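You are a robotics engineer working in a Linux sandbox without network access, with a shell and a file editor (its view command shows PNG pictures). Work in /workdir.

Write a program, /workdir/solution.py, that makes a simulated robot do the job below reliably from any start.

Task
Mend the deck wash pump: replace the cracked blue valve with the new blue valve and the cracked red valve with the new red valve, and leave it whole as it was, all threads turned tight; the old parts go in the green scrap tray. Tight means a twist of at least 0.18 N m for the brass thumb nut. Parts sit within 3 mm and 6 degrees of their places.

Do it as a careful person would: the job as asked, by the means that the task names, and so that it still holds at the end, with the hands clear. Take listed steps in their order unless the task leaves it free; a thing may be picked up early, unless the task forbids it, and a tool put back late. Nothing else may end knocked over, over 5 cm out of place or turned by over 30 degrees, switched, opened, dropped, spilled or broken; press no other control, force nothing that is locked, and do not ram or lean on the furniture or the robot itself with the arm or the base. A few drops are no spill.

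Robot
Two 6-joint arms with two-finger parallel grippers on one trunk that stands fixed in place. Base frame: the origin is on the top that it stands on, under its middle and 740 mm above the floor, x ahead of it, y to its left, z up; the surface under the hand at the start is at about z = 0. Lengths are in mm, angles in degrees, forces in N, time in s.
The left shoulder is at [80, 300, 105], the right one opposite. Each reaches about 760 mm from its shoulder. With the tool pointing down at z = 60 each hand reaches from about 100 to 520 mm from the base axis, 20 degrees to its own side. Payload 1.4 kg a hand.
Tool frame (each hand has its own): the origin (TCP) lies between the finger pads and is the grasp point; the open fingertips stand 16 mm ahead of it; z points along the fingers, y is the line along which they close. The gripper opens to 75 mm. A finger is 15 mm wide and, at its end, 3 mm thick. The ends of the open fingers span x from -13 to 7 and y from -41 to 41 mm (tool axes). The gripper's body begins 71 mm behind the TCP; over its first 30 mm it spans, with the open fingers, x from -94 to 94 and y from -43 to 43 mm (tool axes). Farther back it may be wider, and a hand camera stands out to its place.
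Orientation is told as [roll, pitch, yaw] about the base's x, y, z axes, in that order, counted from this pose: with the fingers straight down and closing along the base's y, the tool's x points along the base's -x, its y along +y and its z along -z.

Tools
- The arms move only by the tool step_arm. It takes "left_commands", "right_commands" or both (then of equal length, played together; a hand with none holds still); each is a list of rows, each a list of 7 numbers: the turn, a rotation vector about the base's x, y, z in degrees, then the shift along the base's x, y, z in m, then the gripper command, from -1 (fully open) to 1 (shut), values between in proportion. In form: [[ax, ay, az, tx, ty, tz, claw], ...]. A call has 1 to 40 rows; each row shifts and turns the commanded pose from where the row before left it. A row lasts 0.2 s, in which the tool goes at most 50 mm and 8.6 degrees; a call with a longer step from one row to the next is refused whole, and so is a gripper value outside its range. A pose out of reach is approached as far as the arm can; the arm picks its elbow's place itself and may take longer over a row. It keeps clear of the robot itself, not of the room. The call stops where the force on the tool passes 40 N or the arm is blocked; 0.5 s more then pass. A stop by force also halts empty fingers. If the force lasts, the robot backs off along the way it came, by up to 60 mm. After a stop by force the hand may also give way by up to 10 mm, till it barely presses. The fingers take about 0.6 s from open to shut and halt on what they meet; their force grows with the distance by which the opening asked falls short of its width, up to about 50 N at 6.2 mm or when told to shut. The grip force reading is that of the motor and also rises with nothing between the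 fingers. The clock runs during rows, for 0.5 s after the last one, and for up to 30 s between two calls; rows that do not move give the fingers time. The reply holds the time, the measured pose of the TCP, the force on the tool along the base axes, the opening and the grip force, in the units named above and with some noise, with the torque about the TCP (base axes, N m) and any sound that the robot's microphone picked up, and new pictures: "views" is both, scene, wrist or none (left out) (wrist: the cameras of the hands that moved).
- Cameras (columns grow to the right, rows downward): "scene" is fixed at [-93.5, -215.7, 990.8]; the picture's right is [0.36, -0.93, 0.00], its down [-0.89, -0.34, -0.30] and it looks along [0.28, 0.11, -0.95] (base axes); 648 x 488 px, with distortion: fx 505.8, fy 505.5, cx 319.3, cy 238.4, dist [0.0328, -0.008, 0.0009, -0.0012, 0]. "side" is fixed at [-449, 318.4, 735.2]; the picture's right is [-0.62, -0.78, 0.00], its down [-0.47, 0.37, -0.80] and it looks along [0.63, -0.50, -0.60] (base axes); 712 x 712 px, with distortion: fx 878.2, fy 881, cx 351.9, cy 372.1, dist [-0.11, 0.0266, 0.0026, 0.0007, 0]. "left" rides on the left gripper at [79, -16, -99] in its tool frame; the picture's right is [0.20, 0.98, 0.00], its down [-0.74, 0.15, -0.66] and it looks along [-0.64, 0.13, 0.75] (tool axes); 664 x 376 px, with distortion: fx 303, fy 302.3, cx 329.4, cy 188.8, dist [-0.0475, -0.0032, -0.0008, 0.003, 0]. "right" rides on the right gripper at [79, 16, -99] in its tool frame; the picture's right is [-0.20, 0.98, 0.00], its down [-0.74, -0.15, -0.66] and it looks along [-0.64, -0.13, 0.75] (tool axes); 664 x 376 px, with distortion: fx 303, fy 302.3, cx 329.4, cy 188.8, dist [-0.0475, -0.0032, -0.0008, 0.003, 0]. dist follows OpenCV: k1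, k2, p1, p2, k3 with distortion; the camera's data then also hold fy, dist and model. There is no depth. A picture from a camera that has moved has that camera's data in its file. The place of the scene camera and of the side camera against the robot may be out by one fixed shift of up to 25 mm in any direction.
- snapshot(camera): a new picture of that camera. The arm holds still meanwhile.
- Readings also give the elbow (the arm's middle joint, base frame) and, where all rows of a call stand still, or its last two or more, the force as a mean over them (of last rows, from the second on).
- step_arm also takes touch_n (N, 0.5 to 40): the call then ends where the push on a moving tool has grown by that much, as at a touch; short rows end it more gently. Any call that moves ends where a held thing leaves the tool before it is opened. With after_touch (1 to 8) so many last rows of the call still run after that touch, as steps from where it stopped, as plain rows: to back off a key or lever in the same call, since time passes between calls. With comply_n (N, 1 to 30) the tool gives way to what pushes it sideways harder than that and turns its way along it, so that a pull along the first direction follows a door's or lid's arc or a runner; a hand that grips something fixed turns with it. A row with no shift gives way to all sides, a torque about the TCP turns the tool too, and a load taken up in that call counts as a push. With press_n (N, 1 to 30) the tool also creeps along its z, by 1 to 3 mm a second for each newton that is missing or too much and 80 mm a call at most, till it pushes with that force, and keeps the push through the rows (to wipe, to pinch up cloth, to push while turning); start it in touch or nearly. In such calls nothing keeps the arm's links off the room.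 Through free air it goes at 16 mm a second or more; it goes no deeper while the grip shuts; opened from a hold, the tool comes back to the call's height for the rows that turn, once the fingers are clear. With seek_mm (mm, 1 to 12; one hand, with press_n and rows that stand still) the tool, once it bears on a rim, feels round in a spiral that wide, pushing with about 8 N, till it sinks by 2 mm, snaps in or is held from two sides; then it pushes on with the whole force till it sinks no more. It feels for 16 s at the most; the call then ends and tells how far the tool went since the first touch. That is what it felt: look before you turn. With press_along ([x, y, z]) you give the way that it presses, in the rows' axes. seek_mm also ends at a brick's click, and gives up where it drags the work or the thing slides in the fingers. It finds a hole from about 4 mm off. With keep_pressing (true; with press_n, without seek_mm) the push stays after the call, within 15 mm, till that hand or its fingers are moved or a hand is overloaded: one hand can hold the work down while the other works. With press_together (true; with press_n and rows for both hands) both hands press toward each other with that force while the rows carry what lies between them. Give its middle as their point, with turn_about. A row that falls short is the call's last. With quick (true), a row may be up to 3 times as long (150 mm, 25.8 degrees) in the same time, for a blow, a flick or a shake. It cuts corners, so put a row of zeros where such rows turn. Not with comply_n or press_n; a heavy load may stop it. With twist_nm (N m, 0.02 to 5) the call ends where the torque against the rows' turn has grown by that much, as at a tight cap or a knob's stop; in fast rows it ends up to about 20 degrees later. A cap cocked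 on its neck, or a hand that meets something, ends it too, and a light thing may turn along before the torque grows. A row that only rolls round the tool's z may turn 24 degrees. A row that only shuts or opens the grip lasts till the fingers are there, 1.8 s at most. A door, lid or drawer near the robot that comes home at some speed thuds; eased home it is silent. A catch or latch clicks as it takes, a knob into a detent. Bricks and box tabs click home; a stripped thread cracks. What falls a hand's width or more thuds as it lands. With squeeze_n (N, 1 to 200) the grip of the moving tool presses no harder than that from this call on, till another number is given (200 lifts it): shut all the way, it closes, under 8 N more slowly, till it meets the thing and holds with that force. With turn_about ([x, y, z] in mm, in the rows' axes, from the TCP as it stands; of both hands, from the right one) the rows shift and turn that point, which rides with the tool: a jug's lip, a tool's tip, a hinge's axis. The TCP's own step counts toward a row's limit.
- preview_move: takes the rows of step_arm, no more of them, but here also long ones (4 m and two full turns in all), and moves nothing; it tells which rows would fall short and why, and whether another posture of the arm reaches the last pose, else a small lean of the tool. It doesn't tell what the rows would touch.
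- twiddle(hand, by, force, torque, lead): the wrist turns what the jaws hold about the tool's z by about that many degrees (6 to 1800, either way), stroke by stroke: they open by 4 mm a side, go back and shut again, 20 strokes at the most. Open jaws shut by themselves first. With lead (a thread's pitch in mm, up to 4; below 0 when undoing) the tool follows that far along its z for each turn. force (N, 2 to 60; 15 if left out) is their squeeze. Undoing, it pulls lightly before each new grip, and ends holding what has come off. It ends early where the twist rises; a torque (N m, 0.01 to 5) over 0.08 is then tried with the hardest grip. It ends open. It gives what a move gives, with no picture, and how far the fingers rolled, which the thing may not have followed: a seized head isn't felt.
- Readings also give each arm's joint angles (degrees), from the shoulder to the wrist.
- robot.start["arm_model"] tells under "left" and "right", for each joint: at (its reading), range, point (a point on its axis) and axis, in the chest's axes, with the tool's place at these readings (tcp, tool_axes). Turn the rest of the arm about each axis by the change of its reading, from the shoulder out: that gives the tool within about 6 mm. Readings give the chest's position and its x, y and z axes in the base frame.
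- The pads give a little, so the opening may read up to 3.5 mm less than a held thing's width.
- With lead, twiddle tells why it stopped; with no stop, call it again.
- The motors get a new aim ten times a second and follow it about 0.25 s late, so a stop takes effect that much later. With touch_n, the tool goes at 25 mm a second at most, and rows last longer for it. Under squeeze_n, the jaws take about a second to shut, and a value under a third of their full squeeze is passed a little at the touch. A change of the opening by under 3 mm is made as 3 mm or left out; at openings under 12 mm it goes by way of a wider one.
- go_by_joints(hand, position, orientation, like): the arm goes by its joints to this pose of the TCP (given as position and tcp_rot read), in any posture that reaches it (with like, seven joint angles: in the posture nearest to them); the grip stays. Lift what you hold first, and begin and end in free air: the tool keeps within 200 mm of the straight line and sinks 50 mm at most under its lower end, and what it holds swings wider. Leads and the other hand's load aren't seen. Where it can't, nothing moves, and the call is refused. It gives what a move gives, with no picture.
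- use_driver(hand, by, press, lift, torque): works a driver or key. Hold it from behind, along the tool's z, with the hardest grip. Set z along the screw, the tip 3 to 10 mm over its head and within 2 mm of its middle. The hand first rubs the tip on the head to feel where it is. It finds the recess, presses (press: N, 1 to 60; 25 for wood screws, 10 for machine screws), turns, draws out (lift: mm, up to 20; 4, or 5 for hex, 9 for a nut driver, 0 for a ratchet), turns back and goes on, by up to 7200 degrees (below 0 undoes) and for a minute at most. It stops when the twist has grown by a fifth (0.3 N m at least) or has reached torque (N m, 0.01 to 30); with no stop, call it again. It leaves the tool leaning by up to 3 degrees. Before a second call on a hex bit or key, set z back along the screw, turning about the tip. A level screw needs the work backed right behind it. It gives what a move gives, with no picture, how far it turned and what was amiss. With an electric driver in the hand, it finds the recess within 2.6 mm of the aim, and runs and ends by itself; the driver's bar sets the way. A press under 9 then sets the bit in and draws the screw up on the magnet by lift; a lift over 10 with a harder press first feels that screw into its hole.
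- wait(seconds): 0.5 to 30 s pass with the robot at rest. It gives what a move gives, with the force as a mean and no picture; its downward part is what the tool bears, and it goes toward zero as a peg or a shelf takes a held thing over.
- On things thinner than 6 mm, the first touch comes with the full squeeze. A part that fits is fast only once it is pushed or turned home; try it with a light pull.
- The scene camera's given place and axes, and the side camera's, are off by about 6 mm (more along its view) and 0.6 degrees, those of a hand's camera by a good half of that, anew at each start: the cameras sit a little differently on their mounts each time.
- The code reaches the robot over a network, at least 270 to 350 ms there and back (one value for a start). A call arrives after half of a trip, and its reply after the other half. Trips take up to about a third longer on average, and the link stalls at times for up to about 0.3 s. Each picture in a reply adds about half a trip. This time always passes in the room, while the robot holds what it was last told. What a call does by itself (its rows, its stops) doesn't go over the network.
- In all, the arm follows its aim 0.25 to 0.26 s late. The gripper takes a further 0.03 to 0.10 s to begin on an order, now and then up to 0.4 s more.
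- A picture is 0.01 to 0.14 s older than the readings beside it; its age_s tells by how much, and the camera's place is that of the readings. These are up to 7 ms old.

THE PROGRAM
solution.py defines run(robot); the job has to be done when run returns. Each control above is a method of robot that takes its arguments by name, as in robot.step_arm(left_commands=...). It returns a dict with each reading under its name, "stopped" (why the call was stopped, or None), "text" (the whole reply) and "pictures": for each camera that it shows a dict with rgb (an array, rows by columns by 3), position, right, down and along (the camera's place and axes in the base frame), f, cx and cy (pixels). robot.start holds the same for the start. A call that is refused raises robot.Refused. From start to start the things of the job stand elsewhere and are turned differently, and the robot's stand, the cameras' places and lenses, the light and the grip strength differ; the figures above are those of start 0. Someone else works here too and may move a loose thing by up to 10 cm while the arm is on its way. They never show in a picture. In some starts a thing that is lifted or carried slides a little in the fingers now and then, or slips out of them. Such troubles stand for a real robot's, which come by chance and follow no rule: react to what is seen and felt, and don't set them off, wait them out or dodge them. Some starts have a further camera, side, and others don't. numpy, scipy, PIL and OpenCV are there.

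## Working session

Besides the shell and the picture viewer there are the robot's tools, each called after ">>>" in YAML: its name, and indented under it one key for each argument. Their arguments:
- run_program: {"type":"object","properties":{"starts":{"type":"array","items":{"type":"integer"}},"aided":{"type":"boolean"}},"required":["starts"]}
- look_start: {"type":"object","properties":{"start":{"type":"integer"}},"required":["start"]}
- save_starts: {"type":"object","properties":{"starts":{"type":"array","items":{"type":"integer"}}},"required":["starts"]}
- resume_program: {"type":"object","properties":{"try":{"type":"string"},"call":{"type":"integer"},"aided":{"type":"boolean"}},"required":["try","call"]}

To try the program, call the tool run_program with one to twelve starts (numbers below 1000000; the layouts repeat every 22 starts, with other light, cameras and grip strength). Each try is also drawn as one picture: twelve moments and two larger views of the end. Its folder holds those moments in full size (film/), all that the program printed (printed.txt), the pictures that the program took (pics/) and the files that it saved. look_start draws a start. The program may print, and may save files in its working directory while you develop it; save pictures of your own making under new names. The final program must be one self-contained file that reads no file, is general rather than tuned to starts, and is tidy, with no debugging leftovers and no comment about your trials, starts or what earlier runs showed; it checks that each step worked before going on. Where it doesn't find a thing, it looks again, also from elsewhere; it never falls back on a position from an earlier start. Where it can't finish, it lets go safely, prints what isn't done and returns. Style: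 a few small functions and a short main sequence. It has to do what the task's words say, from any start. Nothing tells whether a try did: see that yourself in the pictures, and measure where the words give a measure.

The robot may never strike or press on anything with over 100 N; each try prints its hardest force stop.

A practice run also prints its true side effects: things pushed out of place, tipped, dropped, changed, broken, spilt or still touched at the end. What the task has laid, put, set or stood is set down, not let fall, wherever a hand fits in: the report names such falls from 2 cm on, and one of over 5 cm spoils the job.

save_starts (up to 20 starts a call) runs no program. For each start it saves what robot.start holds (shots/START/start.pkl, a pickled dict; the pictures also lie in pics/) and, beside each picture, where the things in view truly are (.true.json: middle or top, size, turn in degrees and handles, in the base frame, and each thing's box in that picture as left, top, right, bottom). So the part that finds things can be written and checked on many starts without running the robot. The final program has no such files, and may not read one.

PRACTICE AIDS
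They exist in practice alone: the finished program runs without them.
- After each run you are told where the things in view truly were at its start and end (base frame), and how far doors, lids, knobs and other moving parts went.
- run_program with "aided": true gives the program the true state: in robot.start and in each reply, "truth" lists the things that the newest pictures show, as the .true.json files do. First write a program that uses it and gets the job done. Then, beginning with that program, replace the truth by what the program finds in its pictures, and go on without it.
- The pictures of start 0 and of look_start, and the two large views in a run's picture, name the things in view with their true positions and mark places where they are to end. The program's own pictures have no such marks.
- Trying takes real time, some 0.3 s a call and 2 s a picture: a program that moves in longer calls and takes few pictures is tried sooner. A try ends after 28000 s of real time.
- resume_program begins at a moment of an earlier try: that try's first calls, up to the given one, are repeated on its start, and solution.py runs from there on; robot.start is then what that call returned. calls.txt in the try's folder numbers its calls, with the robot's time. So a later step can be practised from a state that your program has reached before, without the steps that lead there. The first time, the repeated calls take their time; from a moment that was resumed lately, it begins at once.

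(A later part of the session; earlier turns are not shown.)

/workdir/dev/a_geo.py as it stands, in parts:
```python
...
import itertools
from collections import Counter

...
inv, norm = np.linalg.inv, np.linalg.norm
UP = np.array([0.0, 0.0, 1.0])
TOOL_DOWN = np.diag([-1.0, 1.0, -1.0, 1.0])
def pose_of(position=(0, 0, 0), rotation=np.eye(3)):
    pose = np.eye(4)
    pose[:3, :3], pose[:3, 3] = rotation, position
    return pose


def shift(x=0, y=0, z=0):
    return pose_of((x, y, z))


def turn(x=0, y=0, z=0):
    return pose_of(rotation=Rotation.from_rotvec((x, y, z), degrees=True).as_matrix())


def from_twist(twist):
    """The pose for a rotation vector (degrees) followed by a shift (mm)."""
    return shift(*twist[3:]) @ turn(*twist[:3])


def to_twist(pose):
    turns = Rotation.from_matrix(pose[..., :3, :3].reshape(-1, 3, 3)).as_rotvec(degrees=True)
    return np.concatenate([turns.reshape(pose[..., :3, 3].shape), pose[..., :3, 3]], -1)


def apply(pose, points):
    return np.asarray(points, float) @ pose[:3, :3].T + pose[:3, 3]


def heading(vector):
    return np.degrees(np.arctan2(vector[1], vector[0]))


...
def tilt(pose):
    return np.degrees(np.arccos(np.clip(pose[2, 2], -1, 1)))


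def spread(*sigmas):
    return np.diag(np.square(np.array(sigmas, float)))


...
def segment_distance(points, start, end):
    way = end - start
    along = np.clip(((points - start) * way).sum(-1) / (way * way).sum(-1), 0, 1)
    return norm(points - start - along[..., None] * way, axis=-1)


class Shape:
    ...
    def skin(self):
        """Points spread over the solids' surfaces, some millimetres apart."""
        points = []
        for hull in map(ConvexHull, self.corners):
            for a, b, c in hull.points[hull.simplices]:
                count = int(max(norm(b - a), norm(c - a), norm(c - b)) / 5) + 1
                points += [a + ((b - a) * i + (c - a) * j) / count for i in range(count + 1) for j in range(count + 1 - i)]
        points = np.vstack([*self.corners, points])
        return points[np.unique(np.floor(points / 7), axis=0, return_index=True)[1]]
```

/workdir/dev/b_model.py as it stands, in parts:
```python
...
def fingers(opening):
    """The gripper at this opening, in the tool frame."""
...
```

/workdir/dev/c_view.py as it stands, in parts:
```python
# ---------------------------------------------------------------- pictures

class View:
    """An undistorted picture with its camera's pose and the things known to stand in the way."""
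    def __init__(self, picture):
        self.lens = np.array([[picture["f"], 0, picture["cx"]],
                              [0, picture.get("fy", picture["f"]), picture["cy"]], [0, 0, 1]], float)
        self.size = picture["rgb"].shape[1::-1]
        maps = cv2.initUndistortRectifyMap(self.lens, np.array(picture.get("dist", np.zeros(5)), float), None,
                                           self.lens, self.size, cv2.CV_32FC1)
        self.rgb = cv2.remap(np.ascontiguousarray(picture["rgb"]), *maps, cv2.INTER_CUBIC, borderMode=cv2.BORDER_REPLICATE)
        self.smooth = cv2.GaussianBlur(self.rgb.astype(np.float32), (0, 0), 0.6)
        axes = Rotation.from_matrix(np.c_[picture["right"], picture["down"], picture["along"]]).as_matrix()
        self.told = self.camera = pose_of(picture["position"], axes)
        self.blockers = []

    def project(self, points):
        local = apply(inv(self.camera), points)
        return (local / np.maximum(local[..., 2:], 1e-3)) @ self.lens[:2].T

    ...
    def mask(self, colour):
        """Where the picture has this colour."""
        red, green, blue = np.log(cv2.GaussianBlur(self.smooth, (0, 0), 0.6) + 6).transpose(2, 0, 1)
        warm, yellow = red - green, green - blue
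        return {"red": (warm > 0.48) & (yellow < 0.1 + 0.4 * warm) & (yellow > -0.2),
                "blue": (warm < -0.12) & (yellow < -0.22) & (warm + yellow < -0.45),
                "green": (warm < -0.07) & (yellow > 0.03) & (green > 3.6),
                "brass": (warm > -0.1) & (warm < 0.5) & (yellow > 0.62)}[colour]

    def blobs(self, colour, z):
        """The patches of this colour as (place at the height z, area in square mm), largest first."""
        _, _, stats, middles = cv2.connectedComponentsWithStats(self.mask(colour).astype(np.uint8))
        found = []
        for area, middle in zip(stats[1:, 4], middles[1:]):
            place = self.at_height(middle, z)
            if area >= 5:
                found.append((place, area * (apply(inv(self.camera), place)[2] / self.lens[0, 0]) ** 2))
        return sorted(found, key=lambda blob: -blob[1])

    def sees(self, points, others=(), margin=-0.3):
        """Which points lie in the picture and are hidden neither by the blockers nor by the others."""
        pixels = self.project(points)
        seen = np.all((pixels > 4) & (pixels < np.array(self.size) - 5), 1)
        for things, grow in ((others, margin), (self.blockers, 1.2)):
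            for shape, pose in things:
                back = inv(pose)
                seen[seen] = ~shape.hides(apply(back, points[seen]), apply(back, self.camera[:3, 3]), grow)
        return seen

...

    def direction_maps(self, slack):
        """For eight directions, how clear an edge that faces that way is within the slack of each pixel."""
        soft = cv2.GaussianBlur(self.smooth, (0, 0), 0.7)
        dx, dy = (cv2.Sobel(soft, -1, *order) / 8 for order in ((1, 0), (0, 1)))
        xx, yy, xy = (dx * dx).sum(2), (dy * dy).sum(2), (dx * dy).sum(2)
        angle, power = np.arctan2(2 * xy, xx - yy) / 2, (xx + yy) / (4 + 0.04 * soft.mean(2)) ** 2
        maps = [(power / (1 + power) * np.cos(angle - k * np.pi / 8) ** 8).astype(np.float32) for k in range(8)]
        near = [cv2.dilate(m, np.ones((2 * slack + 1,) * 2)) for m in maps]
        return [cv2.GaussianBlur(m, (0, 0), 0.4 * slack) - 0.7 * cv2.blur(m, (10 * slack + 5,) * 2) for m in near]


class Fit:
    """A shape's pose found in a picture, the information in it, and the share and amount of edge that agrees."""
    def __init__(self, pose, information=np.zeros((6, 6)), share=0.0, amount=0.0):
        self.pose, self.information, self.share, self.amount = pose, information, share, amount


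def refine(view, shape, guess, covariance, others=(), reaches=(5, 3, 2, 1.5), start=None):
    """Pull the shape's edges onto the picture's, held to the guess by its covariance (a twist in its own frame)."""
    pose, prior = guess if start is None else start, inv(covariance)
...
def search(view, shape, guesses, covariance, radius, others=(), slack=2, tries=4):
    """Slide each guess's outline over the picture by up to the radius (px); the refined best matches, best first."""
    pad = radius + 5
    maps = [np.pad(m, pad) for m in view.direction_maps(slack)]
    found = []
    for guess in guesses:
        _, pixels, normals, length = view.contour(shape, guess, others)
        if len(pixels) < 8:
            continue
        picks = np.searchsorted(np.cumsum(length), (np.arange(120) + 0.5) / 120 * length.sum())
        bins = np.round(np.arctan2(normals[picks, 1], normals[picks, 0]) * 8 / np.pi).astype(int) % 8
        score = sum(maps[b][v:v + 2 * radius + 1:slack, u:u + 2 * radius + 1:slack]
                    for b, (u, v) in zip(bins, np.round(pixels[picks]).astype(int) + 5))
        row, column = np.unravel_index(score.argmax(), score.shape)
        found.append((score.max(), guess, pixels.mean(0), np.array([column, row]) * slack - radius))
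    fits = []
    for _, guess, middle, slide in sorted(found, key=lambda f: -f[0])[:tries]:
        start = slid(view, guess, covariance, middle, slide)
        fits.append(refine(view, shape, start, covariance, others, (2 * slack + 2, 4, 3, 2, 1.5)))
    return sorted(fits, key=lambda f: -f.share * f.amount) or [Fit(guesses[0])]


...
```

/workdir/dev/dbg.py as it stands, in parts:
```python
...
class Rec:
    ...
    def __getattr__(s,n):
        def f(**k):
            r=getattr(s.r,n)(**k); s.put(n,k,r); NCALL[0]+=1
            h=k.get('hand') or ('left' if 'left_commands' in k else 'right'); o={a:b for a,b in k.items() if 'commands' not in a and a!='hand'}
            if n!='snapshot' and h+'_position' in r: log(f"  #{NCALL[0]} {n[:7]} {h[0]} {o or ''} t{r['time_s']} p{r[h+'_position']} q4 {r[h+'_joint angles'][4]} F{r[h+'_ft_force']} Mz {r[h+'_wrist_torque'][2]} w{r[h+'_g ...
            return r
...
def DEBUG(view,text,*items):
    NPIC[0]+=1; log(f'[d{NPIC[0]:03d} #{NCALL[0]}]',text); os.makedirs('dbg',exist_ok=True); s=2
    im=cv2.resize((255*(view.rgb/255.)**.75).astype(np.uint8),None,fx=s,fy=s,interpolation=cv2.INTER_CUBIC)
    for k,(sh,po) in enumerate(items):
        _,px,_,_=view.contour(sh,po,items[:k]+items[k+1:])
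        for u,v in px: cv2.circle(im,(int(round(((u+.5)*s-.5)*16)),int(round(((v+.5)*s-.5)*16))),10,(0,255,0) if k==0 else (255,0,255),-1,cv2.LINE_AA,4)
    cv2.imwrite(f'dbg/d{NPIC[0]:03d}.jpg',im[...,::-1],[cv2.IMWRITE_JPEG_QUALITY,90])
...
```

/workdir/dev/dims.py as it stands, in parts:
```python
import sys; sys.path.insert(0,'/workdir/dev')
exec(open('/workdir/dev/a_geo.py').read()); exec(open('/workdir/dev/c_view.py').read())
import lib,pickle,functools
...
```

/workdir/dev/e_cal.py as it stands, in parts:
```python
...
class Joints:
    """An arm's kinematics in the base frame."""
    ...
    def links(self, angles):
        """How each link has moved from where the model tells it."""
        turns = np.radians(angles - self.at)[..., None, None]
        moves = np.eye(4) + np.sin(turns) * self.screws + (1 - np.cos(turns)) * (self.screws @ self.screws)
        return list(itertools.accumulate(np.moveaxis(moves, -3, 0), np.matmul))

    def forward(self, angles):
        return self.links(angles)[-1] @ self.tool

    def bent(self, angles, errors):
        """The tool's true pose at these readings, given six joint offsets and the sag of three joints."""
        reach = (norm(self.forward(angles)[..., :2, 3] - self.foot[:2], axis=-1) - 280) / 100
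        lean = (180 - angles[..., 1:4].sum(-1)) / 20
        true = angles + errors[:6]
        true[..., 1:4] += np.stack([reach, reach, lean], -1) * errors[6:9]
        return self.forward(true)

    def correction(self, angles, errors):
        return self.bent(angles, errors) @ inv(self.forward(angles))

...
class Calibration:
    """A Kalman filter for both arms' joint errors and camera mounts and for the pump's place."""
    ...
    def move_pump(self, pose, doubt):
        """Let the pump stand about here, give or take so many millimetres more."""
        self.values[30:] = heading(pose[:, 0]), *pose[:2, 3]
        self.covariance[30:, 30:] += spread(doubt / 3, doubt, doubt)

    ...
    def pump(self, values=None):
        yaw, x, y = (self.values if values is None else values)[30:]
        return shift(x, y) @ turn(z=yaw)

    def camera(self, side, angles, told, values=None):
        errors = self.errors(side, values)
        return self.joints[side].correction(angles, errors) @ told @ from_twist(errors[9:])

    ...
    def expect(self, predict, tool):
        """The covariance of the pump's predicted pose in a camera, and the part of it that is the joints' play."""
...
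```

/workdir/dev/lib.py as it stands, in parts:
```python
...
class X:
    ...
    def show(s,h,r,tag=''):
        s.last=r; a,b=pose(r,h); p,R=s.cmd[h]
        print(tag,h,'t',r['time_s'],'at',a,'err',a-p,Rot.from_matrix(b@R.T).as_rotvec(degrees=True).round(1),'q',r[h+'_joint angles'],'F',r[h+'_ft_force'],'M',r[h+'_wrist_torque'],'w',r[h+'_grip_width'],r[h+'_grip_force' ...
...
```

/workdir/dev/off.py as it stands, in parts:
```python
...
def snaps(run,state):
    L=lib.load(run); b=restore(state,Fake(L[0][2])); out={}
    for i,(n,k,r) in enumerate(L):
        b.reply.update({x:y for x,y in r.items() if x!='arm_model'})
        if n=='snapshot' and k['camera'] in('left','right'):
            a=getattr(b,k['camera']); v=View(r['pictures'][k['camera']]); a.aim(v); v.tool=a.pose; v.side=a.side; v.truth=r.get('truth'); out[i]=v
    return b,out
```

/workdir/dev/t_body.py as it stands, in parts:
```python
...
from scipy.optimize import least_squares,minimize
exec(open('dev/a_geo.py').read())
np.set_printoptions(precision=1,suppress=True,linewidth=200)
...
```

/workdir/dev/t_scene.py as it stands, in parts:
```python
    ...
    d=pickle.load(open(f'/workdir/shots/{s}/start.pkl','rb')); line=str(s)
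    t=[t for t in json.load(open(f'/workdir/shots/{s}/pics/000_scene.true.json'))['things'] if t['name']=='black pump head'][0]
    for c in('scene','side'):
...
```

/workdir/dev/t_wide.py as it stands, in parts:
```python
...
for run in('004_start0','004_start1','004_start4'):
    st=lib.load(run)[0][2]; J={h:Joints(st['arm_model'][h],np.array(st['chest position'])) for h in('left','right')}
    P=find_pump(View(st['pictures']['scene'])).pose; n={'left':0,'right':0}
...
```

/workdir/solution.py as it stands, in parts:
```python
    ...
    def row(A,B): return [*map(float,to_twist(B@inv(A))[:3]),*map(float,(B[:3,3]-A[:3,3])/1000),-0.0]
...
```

```bash
cd /workdir/dev; cat > d_find.py <<'E'
def hunt(view, shape, guess, covariance, others=()):
    """The best fit when the guess may be far off, by ever narrower rounds of random guesses."""
    best, random = Fit(guess), np.random.default_rng(0)
    for scale, radius, slack, count, tries in ((1.3, 100, 4, 100, 8), (0.7, 40, 3, 30, 4), (0.4, 12, 2, 20, 3)):
        twists = random.multivariate_normal(np.zeros(6), covariance * scale ** 2, count)
        guesses = [best.pose] + [best.pose @ from_twist(twist) for twist in twists]
        best = max(best, search(view, shape, guesses, covariance, radius, others, slack, tries), key=Fit.merit)
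    return best


def find_pump(view):
    """The whole pump's fit in a distant picture, tried at each likely pair of hose ports or of nuts."""
    def spots(colour, z):
        return [place for place, area in view.blobs(colour, z) if 60 < area < 1200 and norm(place[:2]) < 450]

    pairs = [(a, b, PORT_Y) for a in spots("red", PORT_Z) for b in spots("blue", PORT_Z) if abs(norm(a - b) - 2 * PORT_X) < 12]
    nuts = spots("brass", HEAD_TOP + 12)
    pairs += [(a, b, 0) for a in nuts for b in nuts if abs(norm(a - b) - 2 * STUD_X) < 12]
    guesses = [shift(*(a + b)[:2] / 2) @ turn(z=heading(a - b) + flip) @ shift(y=-y) for a, b, y in pairs
               for flip in ((0, 180) if y else (0,))]
    guesses = [g @ turn(z=yaw) for g in guesses for yaw in (-5, 0, 5)] or [np.eye(4)]
    return search(view, WHOLE_PUMP, guesses, spread(0.3, 0.3, 5, 15, 15, 1), 12, slack=1, tries=6)


E
python3 - <<'E'
s=open('c_view.py').read()
s=s.replace('''        self.pose, self.information, self.share, self.amount = pose, information, share, amount
''','''        self.pose, self.information, self.share, self.amount = pose, information, share, amount

    def merit(self):
        return self.share * self.amount
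''')
s=s.replace('''    return sorted(fits, key=lambda f: -f.share * f.amount) or [Fit(guesses[0])]''','''    return max(fits, key=Fit.merit, default=Fit(guesses[0]))''')
s=s.replace("by up to the radius (px); the refined best matches, best first.","by up to the radius (px), and refine the best matches.")
s=s.replace('''        self.smooth = cv2.GaussianBlur(self.rgb.astype(np.float32), (0, 0), 0.6)
''','''        self.smooth = cv2.GaussianBlur(self.rgb.astype(np.float32), (0, 0), 0.6)
        self.hues = -np.diff(np.log(cv2.GaussianBlur(self.smooth, (0, 0), 0.6) + 6), axis=2)
''')
s=s.replace('''        red, green, blue = np.log(cv2.GaussianBlur(self.smooth, (0, 0), 0.6) + 6).transpose(2, 0, 1)
        warm, yellow = red - green, green - blue
''','''        warm, yellow = self.hues.transpose(2, 0, 1)
''').replace("(green > 3.6)","(self.smooth[..., 1] > 30)")
s=s.replace('''    def blobs(self, colour, z):''','''    def sample(self, image, points):
        columns, rows = np.round(self.project(points)).astype(int).T
        return image[rows, columns]

    def blobs(self, colour, z):''')
s=s.replace('''    def direction_maps(self, slack):''','''    @functools.lru_cache(4)
    def direction_maps(self, slack):''')
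open('c_view.py','w').write(s)
s=open('a_geo.py').read()
s=s.replace('''        return points[np.unique(np.floor(points / 7), axis=0, return_index=True)[1]]''','''        cells = np.select([norm(points, axis=1) < 32, norm(points, axis=1) < 75], [5, 10], 20)[:, None]
        return points[np.unique(np.c_[points // cells, cells], axis=0, return_index=True)[1]]''')
s=s.replace("surfaces, some millimetres apart.","surfaces, the closer the nearer they are to the origin.")
open('a_geo.py','w').write(s)
E
cat > f_arm.py <<'E'
# ---------------------------------------------------------------- moving

class Trouble(Exception):
    """A step of the job that went wrong."""


def pointing_down(position, yaw):
    """The tool upright at this place, with its camera looking toward the yaw."""
    return shift(*position) @ turn(z=yaw) @ TOOL_DOWN


def crowding(gaps):
    return 6 * np.exp(-np.maximum(gaps, -8) / 8).sum(-1)


class Arm:
    """One arm, moved and read in true poses."""

    TUCKED = np.array([0.0, -32, 108, 84, 90, 0])
    LIFTS = np.array([0, 15, 30, 48, 75, 105, 135])

    def __init__(self, bench, side):
        self.bench, self.side, self.joints = bench, side, bench.calibration.joints[side]
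        self.opening, self.goal = OPEN, self.told

    def reading(self, name):
        return self.bench.reply[f"{self.side}_{name}"]

    @property
    def angles(self):
        return np.array(self.reading("joint angles"))[self.joints.used]

    @property
    def told(self):
        rotation = Rotation.from_euler("xyz", self.reading("tcp_rot"), degrees=True).as_matrix()
        return pose_of(self.reading("position"), rotation) @ TOOL_DOWN

    @property
    def errors(self):
        return self.bench.calibration.errors(self.side)

    @property
    def pose(self):
        return self.joints.correction(self.angles, self.errors) @ self.told

    @property
    def load(self):
        return next((thing for thing in self.bench.things if thing.carrier is self), None)

    def bearing(self, place):
        return heading(place[:2] - self.joints.foot[:2])

    def solve(self, poses):
        return self.joints.solve(poses, self.errors)

    def eased(self, pose, slack=1.0):
        """The pose, with the fingers swung outward about their tips as little as the wrist's range needs."""
        frame, leans = shift(*apply(pose, (0, 0, 8))) @ turn(z=self.bearing(pose[:, 3])), np.arange(0, 31, 6)
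        wrist = self.solve([frame @ turn(y=-lean) @ inv(frame) @ pose for lean in leans])[:, 3]
        lean = np.interp(slack - self.joints.range[3, 1], -wrist, leans)
        return frame @ turn(y=-lean) @ inv(frame) @ pose

    def rows(self, postures, step=25.0, turning=8.0):
        """Rows that lead on from the last goal through these joint readings."""
        if self.joints.slack(postures).min() < -4:
            raise Trouble(f"the {self.side} arm does not reach that far")
        rows = []
        for goal in self.joints.forward(postures):
            rotation, way = to_twist(goal @ inv(self.goal))[:3], goal[:3, 3] - self.goal[:3, 3]
            count = int(max(norm(way) / step, norm(rotation) / turning) + 1)
            rows += [[*map(float, rotation / count), *map(float, way / count / 1000), self.claw]] * count
            self.goal = goal
        return rows

    @property
    def claw(self):
        return 1 - 2 * self.opening / OPEN

    def still(self, count=1):
        return [[0.0] * 6 + [self.claw]] * count

    def send(self, rows, **options):
        """Play the rows; whether they ended at a touch or a twist that the options ask for."""
        if max(norm(row[:3]) for row in rows) > 8.5:
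            options["quick"] = True
        for first in range(0, len(rows), 40):
            reply = self.bench.call("step_arm", **{f"{self.side}_commands": rows[first:first + 40]}, **options)
            stopped = reply["stopped"] or ""
            if stopped or "out of reach" in reply["text"]:
                self.goal = self.told
            if stopped:
                break
        if stopped and "asked" not in stopped:
            self.bench.call("wait", seconds=1)
        if self.load and self.reading("grip_width") < self.load.width - 7:
            raise Trouble(f"the {self.load.lose()} has left the fingers")
        if stopped and "asked" not in stopped:
            raise Trouble(stopped)
        return bool(stopped)

    def move(self, *poses, step=25.0, **options):
        return self.send(self.rows(self.solve(poses), step) + self.still(), **options)

    def rebase(self, share=1.0):
        """In free air, let the next rows also take up this share of what the soft joints have left over."""
        self.goal = self.goal @ from_twist(to_twist(inv(self.goal) @ self.told) * share)

    def settle(self, pose, within=0.9, step=12.0):
        """Go to the pose through free air, as closely as the joints' friction lets."""
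        for _ in range(3):
            self.move(pose, step=step)
            miss = to_twist(inv(pose) @ self.pose)
            miss = norm(miss[3:]) + norm(miss[:3]) * 0.5
            self.rebase(1 if miss > 2.5 else 0.6)
            if miss < within:
                break

    def grip(self, opening, **options):
        self.opening = opening
        self.send(self.still(), **options)
        return self.reading("grip_width")

    def gaps(self, postures, opening=None, target=None):
        """How near the hand comes to each obstacle in each posture; its load counts, unless it is the target."""
        skin = [fingers(round(opening or self.reading("grip_width"))).skin, WRIST.skin]
        if self.load not in (None, target):
            skin.append(apply(self.load.local, self.load.shape.skin))
        poses = self.joints.bent(postures, self.errors)
        points = np.vstack(skin) @ poses[:, :3, :3].transpose(0, 2, 1) + poses[:, None, :3, 3]
        gaps = [points[..., 2].min(-1)]
        for shape, pose in self.bench.scenery(target, self.load):
            gaps += shape.gaps(apply(inv(pose), points))
        upper = self.joints.links(postures + self.errors[:6])[1][:, None, :3]
        shoulder, elbow = (upper @ np.r_[self.joints.points[k], 1] for k in (1, 2))
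        own = [segment_distance(points, *ends).min(-1) - radius for *ends, radius in
               ((self.joints.foot, self.joints.foot + 90 * UP, 42), (shoulder, shoulder + UP, 46), (shoulder, elbow, 33))]
        return np.array(gaps + [gap - 6 for gap in own + POLE.gaps(points)]).T

    def previewed(self, postures):
        """Whether the robot itself finds all these postures in reach, one after the other."""
        goal, rows = self.goal, self.rows(postures, 999, 999)
        self.goal = goal
        return all("fall short" not in self.bench.robot.preview_move(**{f"{self.side}_commands": rows})["text"]
                   for _ in [0])

    def route(self, goal, then=()):
        """Postures on a clear way to the goal, straight or by way of tucked ones; None if there is none."""
        start, ways = self.angles, []
        first, last = (np.r_[end[0], self.TUCKED[1:5], end[5]] for end in (start, goal))
        square = [np.r_[end[0], self.TUCKED[1:]] for end in (start, goal)]
        for vias in ([], [first], [last], [first, last], square, [first, *square, last]):
            stations = [start, *vias, goal]
            way = np.vstack([start] + [np.linspace(a, b, int(norm((b - a) * (1, 1.3, 1.3, 1, 1, 0.4)) / 7) + 2)[1:]
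                                       for a, b in zip(stations, stations[1:])])
            gaps = self.gaps(way)
            if np.all(gaps.min(0) > np.minimum(gaps[[0, -1]].min(0) - 1, 7)):
                ways.append((len(way) / 8 + crowding(gaps.min(0)), way[1:]))
        for _, way in sorted(ways, key=lambda w: w[0])[:2]:
            if self.previewed(np.vstack([way[::-1][::len(way) // 25 + 1][::-1], *then])):
                return way
        return None

    def travel(self, posture, then=()):
        """Go to the posture on a clear way, if there is one and the postures to follow are in reach too."""
        way = self.route(posture, then)
        if way is not None:
            self.send(self.rows(way, 25 if self.load else 35) + self.still())
            self.rebase()
        return way is not None

    def tuck(self):
        self.travel(self.TUCKED)

    def rate(self, goals, least, opening, target):
        """For each goal, how awkward it is to come down to it from at least so high, and the postures of that way."""
        lines = self.solve([shift(z=lift) @ goal for goal in goals for lift in self.LIFTS]).reshape(len(goals), -1, 6)
        free = np.logical_and.accumulate(self.joints.slack(lines) > 2.5, 1)
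        gaps = self.gaps(np.vstack([self.angles, lines[free]]), opening, target)
        room = np.full((*free.shape, gaps.shape[1]), -1.0)
        room[free] = gaps[1:]
        room = np.minimum.accumulate(room, 1)
        costs = crowding(room) - self.LIFTS / 60 + np.abs(lines[:, :1, 5]) / 80
        costs[(room.min(-1) < 0) | (self.LIFTS < least)] = np.inf
        return costs.min(1), [line[level::-1] for line, level in zip(lines, costs.argmin(1))]

    def approach(self, goals, costs, least, opening, target):
        """Go to above the best of the goals that is in reach; its index and the height above it."""
        awkward, lines = self.rate(goals, least, opening, target)
        for index in np.argsort(awkward + costs)[:30]:
            if np.isfinite(awkward[index] + costs[index]) and self.travel(lines[index][0], lines[index][1:]):
                return index, self.LIFTS[len(lines[index]) - 1]
        raise Trouble(f"the {self.side} hand finds no way in for the {target.name}")


E
cat > g_bench.py <<'E'
# ---------------------------------------------------------------- keeping track of the things

Kind = namedtuple("Kind", "shape bulk height yaws grip width opening squeeze", defaults=(0, 0, 0, 0))
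NUT_KIND = Kind(NUT, NUT, NUT_HEIGHT, (0,), grip=18, width=27, opening=42, squeeze=25)
VALVE_KIND = Kind(VALVE, VALVE, 25, (0, -15, 15, 30), grip=27.5, width=12.4, opening=30, squeeze=30)
HEAD_KIND = Kind(HEAD, HEAD, 40, (0,), grip=40.5, width=33, opening=52, squeeze=45)
TRAY_KIND = Kind(TRAY, TRAY_WALLS, 25, range(-90, 90, 12))
TABLE = np.array([(x, y, 0.0) for x in range(-150, 400, 10) for y in range(-520, 520, 10)])


class Thing:
    """A loose thing, with its pose on what carries it: the pump, the tray, a hand, or the table (None)."""

    def __init__(self, name, kind, colour, carrier=None, local=None):
        self.__dict__.update(kind._asdict())
        self.name, self.colour, self.carrier, self.local = name, colour, carrier, local
        self.home, self.last = local, None

    @property
    def pose(self):
        return self.local if self.carrier is None else self.carrier.pose @ self.local

    def put(self, pose, carrier=None):
        self.carrier, self.local = carrier, pose if carrier is None else inv(carrier.pose) @ pose

    def lose(self):
        self.last, self.carrier, self.local = self.pose, None, None
        return self.name


class Pump:
    name, bulk, carrier = "pump", OPEN_PUMP, None

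    def __init__(self, calibration):
        self.calibration = calibration

    @property
    def pose(self):
        return self.calibration.pump()


class Bench:
    """The robot and all that it knows of the things before it."""

    def __init__(self, robot):
        self.robot, self.reply = robot, dict(robot.start)
        chest = np.array(self.reply["chest position"])
        self.calibration = Calibration({s: Joints(self.reply["arm_model"][s], chest) for s in ("right", "left")})
        self.right, self.left = self.arms = Arm(self, "right"), Arm(self, "left")
        self.pump, self.tray = Pump(self.calibration), Thing("scrap tray", TRAY_KIND, "green")
        self.head = Thing("pump head", HEAD_KIND, None, self.pump, shift(z=BODY_TOP))
        self.nuts = [Thing("thumb nut", NUT_KIND, "brass", self.pump, shift(x, 0, HEAD_TOP)) for x in ENDS]
        self.old = [Thing(f"cracked {colour} valve", VALVE_KIND, colour, self.pump, shift(x, 0, SEAT_FLOOR))
                    for colour, x in (("blue", -SEAT_X), ("red", SEAT_X))]
        self.new = [Thing(f"new {valve.colour} valve", VALVE_KIND, valve.colour) for valve in self.old]
        self.things = [self.tray, self.head, *self.nuts, *self.old, *self.new]
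        self.bare = np.zeros(len(TABLE), bool)

    def call(self, tool, **arguments):
        reply = getattr(self.robot, tool)(**arguments)
        self.reply.update(reply)
        return reply

    def scenery(self, *but):
        """The solids and poses of all things whose place is known."""
        return [(thing.bulk, thing.pose) for thing in (self.pump, *self.things) if thing not in but and thing.pose is not None]

    def pump_as_it_stands(self):
        """The pump's shape, and the things that are part of it."""
        if self.head.carrier is not self.pump:
            return OPEN_PUMP, []
        if all(nut.carrier is self.pump and nut.local[2, 3] < HEAD_TOP + 0.5 for nut in self.nuts):
            return WHOLE_PUMP, [self.head, *self.nuts, *self.old, *self.new]
        return CLOSED_PUMP, [self.head]


# ---------------------------------------------------------------- looking

def aim(arm, view):
    view.camera = arm.bench.calibration.camera(arm.side, arm.angles, view.told)
    view.blockers = [(fingers(round(arm.reading("grip_width"))), arm.pose), (POLE, np.eye(4))]
    return view


def snapshot(arm):
    return aim(arm, View(arm.bench.call("snapshot", camera=arm.side)["pictures"][arm.side]))


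def sight_fingers(arm, view):
    """Learn from the open fingers how the camera sits on the hand."""
    calibration, (shape, tool) = arm.bench.calibration, view.blockers.pop(0)
    fit = search(view, shape, [tool], spread(0.3, 0.3, 0.3, 3, 3, 3), 22, tries=1)
    if fit.share > 0.45:
        calibration.add(lambda values: inv(view.told @ from_twist(calibration.errors(arm.side, values)[9:])) @ arm.told,
                        inv(view.camera) @ fit.pose, inv(fit.information) + spread(0.2, 0.2, 0.2, 0.4, 0.2, 0.4))
    DEBUG(view, f"fingers {fit.share:.2f}")
    aim(arm, view)


def sight_pump(arm, view, wide=False):
    """The pump's fit in this picture, which also refines the calibration; None if it isn't seen."""
    def predict(values):
        return inv(calibration.camera(arm.side, arm.angles, view.told, values)) @ calibration.pump(values)

    bench, calibration = arm.bench, arm.bench.calibration
    shape, parts = bench.pump_as_it_stands()
    others, (covariance, play) = bench.scenery(bench.pump, *parts), calibration.expect(predict, arm.pose)
    if wide:
        fit = hunt(view, shape, bench.pump.pose, covariance, others)
    else:
        fit = search(view, shape, [bench.pump.pose], 2 * covariance + spread(0, 0, 0.3, 1, 1, 0), 8, others)
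    DEBUG(view, f"pump {arm.side} {fit.share:.2f} {fit.amount:.0f} {to_twist(inv(arm.pose) @ bench.pump.pose @ inv(fit.pose) @ arm.pose)}", (shape, fit.pose), *others)
    if fit.share < (0.4 if wide else 0.28) or fit.amount < 35:
        return None
    seen = inv(view.camera) @ fit.pose
    calibration.add(predict, seen, inv(fit.information + 1e-4 * np.eye(6)) + play)
    aim(arm, view)
    return view.camera @ seen


def fit_thing(view, thing, guesses, covariance, doubt, others):
    """The thing's fit within about so many millimetres of the guesses; None unless its edges and its colour agree."""
    radius = int(doubt * view.lens[0, 0] / norm(guesses[0][:3, 3] - view.camera[:3, 3])) + 2
    fit = search(view, thing.shape, guesses, covariance, radius, others)
    inside = apply(fit.pose, thing.shape.skin * 0.75 + thing.height / 8 * UP)
    inside = inside[view.sees(inside, others)]
    coloured = 0 if len(inside) < 8 else view.sample(view.mask(thing.colour), inside).mean() if thing.colour else 1
    DEBUG(view, f"{thing.name} {fit.share:.2f} {fit.amount:.0f} col {coloured:.2f} d {to_twist(inv(guesses[0]) @ fit.pose)}", (thing.shape, fit.pose), *others, thing=thing, pose=fit.pose)
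    return fit if fit.share > 0.3 and fit.amount > 8 and coloured > 0.35 else None


def upright(pose):
    return shift(*pose[:3, 3]) @ turn(z=heading(pose[:, 0]))


def sight(arm, view, thing, doubt=8):
    """Whether the thing is seen about where it was thought to stand; its pose is brought up to date."""
    guesses = [thing.pose @ turn(z=yaw) for yaw in thing.yaws if abs(yaw) <= 30]
    level = 0.5 if thing.carrier is arm.bench.pump else 2
    yaw = 0.1 if thing.shape is NUT else 8 if thing.shape is VALVE else 3
    fit = fit_thing(view, thing, guesses, spread(0.5, 0.5, yaw, doubt, doubt, level), doubt, arm.bench.scenery(thing))
    if fit:
        thing.put(upright(fit.pose), thing.carrier)
    return fit is not None


def sight_load(arm, view):
    """Bring up to date how the load lies between the fingers."""
    thing = arm.load
    axes = np.kron(np.eye(2), thing.local[:3, :3])
    yaw = 0.1 if thing.shape is NUT else 8 if thing.shape is VALVE else 3
    covariance = axes.T @ spread(1, 3, yaw, 2, 0.5, 1.5) @ axes
    fit = fit_thing(view, thing, [thing.pose @ turn(z=yaw) for yaw in thing.yaws], covariance, 4, arm.bench.scenery(thing))
    if fit:
        thing.put(fit.pose, arm)
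    return fit is not None


def discover(arm, view, thing):
    """Whether the thing is seen anywhere on the table in this picture."""
    others, size = arm.bench.scenery(thing), np.ptp(thing.shape.skin[:, :2], axis=0).prod()
    fits = []
    for place, area in view.blobs(thing.colour, thing.height / 2):
        if 0.1 * size < area < 3 * size and norm(TABLE - place, axis=1).min() < 25 and view.sees(place[None], others, 3)[0]:
            guesses = [shift(*place[:2]) @ turn(z=yaw) for yaw in thing.yaws]
            fits.append(fit_thing(view, thing, guesses, spread(0.5, 0.5, 6, 10, 10, 2), np.sqrt(size) / 3, others))
    best = max(filter(None, fits), key=lambda fit: fit.share, default=None)
    if best:
        thing.put(upright(best.pose))
    return best is not None


def scan(arm, weights):
    """Pictures of the table, each from where the most of its weighted places that are still unseen show."""
    arm.grip(OPEN)
    view = snapshot(arm)
    mount, scenery = inv(arm.pose) @ view.camera, arm.bench.scenery() + [(POLE, np.eye(4))]
    postures = np.array([arm.TUCKED + (bearing, *stretch, 0, roll) for bearing in range(-90, 151, 20)
                         for stretch in ((0, 0, 0), (22, -14, -6)) for roll in (-95, -50, 0, 50, 95)])
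    postures = postures[arm.gaps(postures).min(1) > 15]
    shown = []
    for tool in arm.joints.bent(postures, arm.errors):
        view.camera, view.blockers = tool @ mount, []
        near = (weights > 0) & (norm(TABLE - view.camera[:3, 3], axis=1) < 400) & view.sees(TABLE, border=30)
        near[near] = view.sees(TABLE[near], [(fingers(OPEN), tool), *scenery], 5)
        shown.append(near)
    shown, weights = np.array(shown), weights.copy()
    for _ in range(12):
        best = np.argmax(shown @ weights - 1e-3 * norm(postures - arm.angles, axis=1))
        if arm.travel(postures[best]):
            view = snapshot(arm)
            note_bare_table(arm.bench, view)
            yield view
            weights[shown[best]] *= 0.1
        shown[best] = False


def note_bare_table(bench, view):
    """Mark which places show nothing but the table's own colour."""
    seen = view.sees(TABLE, bench.scenery(), 3) & (norm(TABLE - view.camera[:3, 3], axis=1) < 430)
    if seen.sum() > 100:
        hues = view.sample(view.hues, TABLE[seen])
        wood = np.median(hues[hues[:, 1] >= np.percentile(hues[:, 1], 40)], 0)
        bench.bare[seen] = (np.abs(hues[:, 0] - wood[0]) < 0.14) & (np.abs(hues[:, 1] - 1.2 * wood[1]) < 0.7 * wood[1])
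        DEBUG(view, f"bare {wood}", marks=(TABLE[seen], bench.bare[seen]))


def find(arm, things):
    """Look over the table until these things are found."""
    near = (things[0].last if things[0].last is not None else arm.bench.pump.pose)[:3, 3]
    weights = np.exp(-norm(TABLE - near, axis=1) / 150) * (norm(TABLE - arm.joints.foot, axis=1) < 330)
    for view in scan(arm, weights):
        things = [thing for thing in things if not discover(arm, view, thing)]
        if not things:
            return
    raise Trouble(f"the {things[0].name} is nowhere to be seen")


def free_spot(arm, radius):
    """A place in easy reach with bare table all round it."""
    bench, reach = arm.bench, norm(TABLE - arm.joints.foot, axis=1)
    costs = np.abs(reach - 245) * 3 + norm(TABLE - bench.pump.pose[:3, 3], axis=1)
    spots = [k for k in np.argsort(costs) if 205 < reach[k] < 300 and TABLE[k, 0] > 100]
    views = scan(arm, ((reach > 130) & (reach < 370) & (TABLE[:, 0] > 100)) * 1.0)
    while True:
        taken = np.any([np.min(shape.gaps(apply(inv(pose), TABLE[:, None] + UP * 10)), 0) < 10 for shape, pose in bench.scenery()], 0)
        for spot in TABLE[spots]:
            disc = norm(TABLE - spot, axis=1) < radius
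            if bench.bare[disc].mean() > 0.96 and not taken[disc].any():
                return spot
        if next(views, None) is None:
            raise Trouble("there is no free place on the table")


def get_bearings(bench):
    """Find the pump from afar, then learn from close by how each arm and its camera are truly set."""
    for bearing in (0, -50, 50):
        for arm in bench.arms:
            arm.send(arm.rows(np.linspace(arm.angles, arm.TUCKED + np.eye(6)[0] * bearing, 8)[1:], 35) + arm.still())
            arm.rebase()
        cameras = [camera for camera in ("scene", "side") if camera in bench.robot.start["pictures"]]
        fit = max((find_pump(View(bench.call("snapshot", camera=camera)["pictures"][camera])) for camera in cameras), key=Fit.merit)
        if fit.share > 0.3:
            break
    else:
        raise Trouble("the pump is nowhere to be seen")
    bench.calibration.move_pump(fit.pose, 18)
    for arm in reversed(bench.arms):
        calibrate(arm)
        arm.tuck()


def calibrate(arm):
    sightings = 0
    for back, height, roll in [(40, 205, 0), (15, 195, -45), (25, 195, 45)] * 3:
        middle = arm.bench.pump.pose[:3, 3]
        yaw = arm.bearing(middle) + roll
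        outward = turn(z=yaw)[:3, 0]
        if arm.travel(arm.solve([arm.eased(pointing_down(middle - back * outward + height * UP, yaw), 4)])[0]):
            view = snapshot(arm)
            sight_fingers(arm, view)
            sightings += sight_pump(arm, view, wide=sightings < 2) is not None
        if sightings == 3:
            return
    raise Trouble(f"the {arm.side} hand's camera does not make out the pump")


E
python3 - <<'E'
s=open('a_geo.py').read()
s=s.replace("from collections import Counter","from collections import Counter, namedtuple")
open('a_geo.py','w').write(s)
s=open('c_view.py').read()
s=s.replace("def sees(self, points, others=(), margin=-0.3):","def sees(self, points, others=(), margin=-0.3, border=4):").replace("(pixels > 4) & (pixels < np.array(self.size) - 5)","(pixels > border) & (pixels < np.array(self.size) - 1 - border)")
open('c_view.py','w').write(s)
s=open('f_arm.py').read()
s=s.replace('''        return all("fall short" not in self.bench.robot.preview_move(**{f"{self.side}_commands": rows})["text"]
                   for _ in [0])
''','''        return "fall short" not in self.bench.robot.preview_move(**{f"{self.side}_commands": rows})["text"]
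''')
open('f_arm.py','w').write(s)
E
cat > head.py <<'E'
for f in('a_geo','b_model','c_view','d_find','e_cal','f_arm','g_bench','h_job','dbg'): exec(compile(open(f'/workdir/dev/{f}.py').read(),f,'exec'))
E
touch h_job.py
cat > /tmp/a.py <<'E'
import os; os.chdir('/tmp/off'); exec(open('/workdir/dev/head.py').read())
import time
st=pickle.load(open('/workdir/shots/0/start.pkl','rb'))
class F: start=st
b=Bench(F); a=b.right; print(len(fingers(30).skin),len(WRIST.skin),len(HEAD.skin),len(VALVE.skin),len(TRAY.skin))
for q in ([0,-32,108,84,90,0],[0,-10,94,78,90,0],[0,-25,100,84,90,0],[0,-18,98,84,90,0],[0,-14,100,84,90,0]):
    T=a.joints.forward(np.array(q,float)); print(q,T[:3,3]-a.joints.foot,180-tilt(T),T[:3,2],a.gaps(np.array([q],float))[0,-6:])
for r,z in((150,195),(170,195),(170,210),(190,200),(240,200),(240,215)):
    T=a.eased(pointing_down(a.joints.foot+(r,0,z),0),4); q=a.solve([T]); print(r,z,q,180-tilt(T),a.gaps(q)[0,-6:])
E
python3 /tmp/a.py
```

```text
387 140 489 120 439
[0, -32, 108, 84, 90, 0] [144.16   0.03 205.56] 20.004732801554695 [ 0.34 -0.   -0.94] [123.82 102.35  43.13 193.34 198.64 214.56]
[0, -10, 94, 78, 90, 0] [243.97   0.02 208.19] 18.004732806663867 [ 0.31 -0.   -0.95] [167.17 138.81  89.01 219.48 229.88 245.22]
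[0, -25, 100, 84, 90, 0] [174.6    0.02 225.58] 21.004732799351444 [ 0.36 -0.   -0.93] [146.83 122.98  60.71 197.33 198.64 214.56]
[0, -18, 98, 84, 90, 0] [193.23   0.02 214.64] 16.004732813003102 [ 0.28 -0.   -0.96] [153.91 128.24  64.83 196.   198.64 214.56]
[0, -14, 100, 84, 90, 0] [194.76   0.02 193.86] 10.004732846784094 [ 0.17  0.   -0.98] [149.44 122.98  60.74 190.65 198.64 214.57]
150 195 [[ -0.01 -28.49 108.92  84.    90.    -0.01]] 15.89605144284235 [122.55  98.26  41.   189.33 198.66 214.59]
170 195 [[ -0.01 -21.73 105.14  84.    90.    -0.01]] 12.869941409075409 [134.13 109.77  49.62 190.24 198.66 214.59]
170 210 [[ -0.01 -24.61 103.46  84.    90.    -0.01]] 17.424389398221166 [137.76 114.03  53.32 193.37 198.66 214.59]
190 200 [[ -0.01 -16.76 100.73  84.    90.    -0.01]] 12.255624187154524 [146.9  121.07  59.2  193.37 198.66 214.59]
240 200 [[-0.   -4.1  90.48 84.01 90.   -0.01]] 9.727984558199012 [176.75 148.42  79.16 224.48 232.16 248.09]
240 215 [[-0.   -6.51 89.13 84.   90.   -0.01]] 13.48377601742959 [180.05 152.05  81.5  225.71 230.02 245.94]
```

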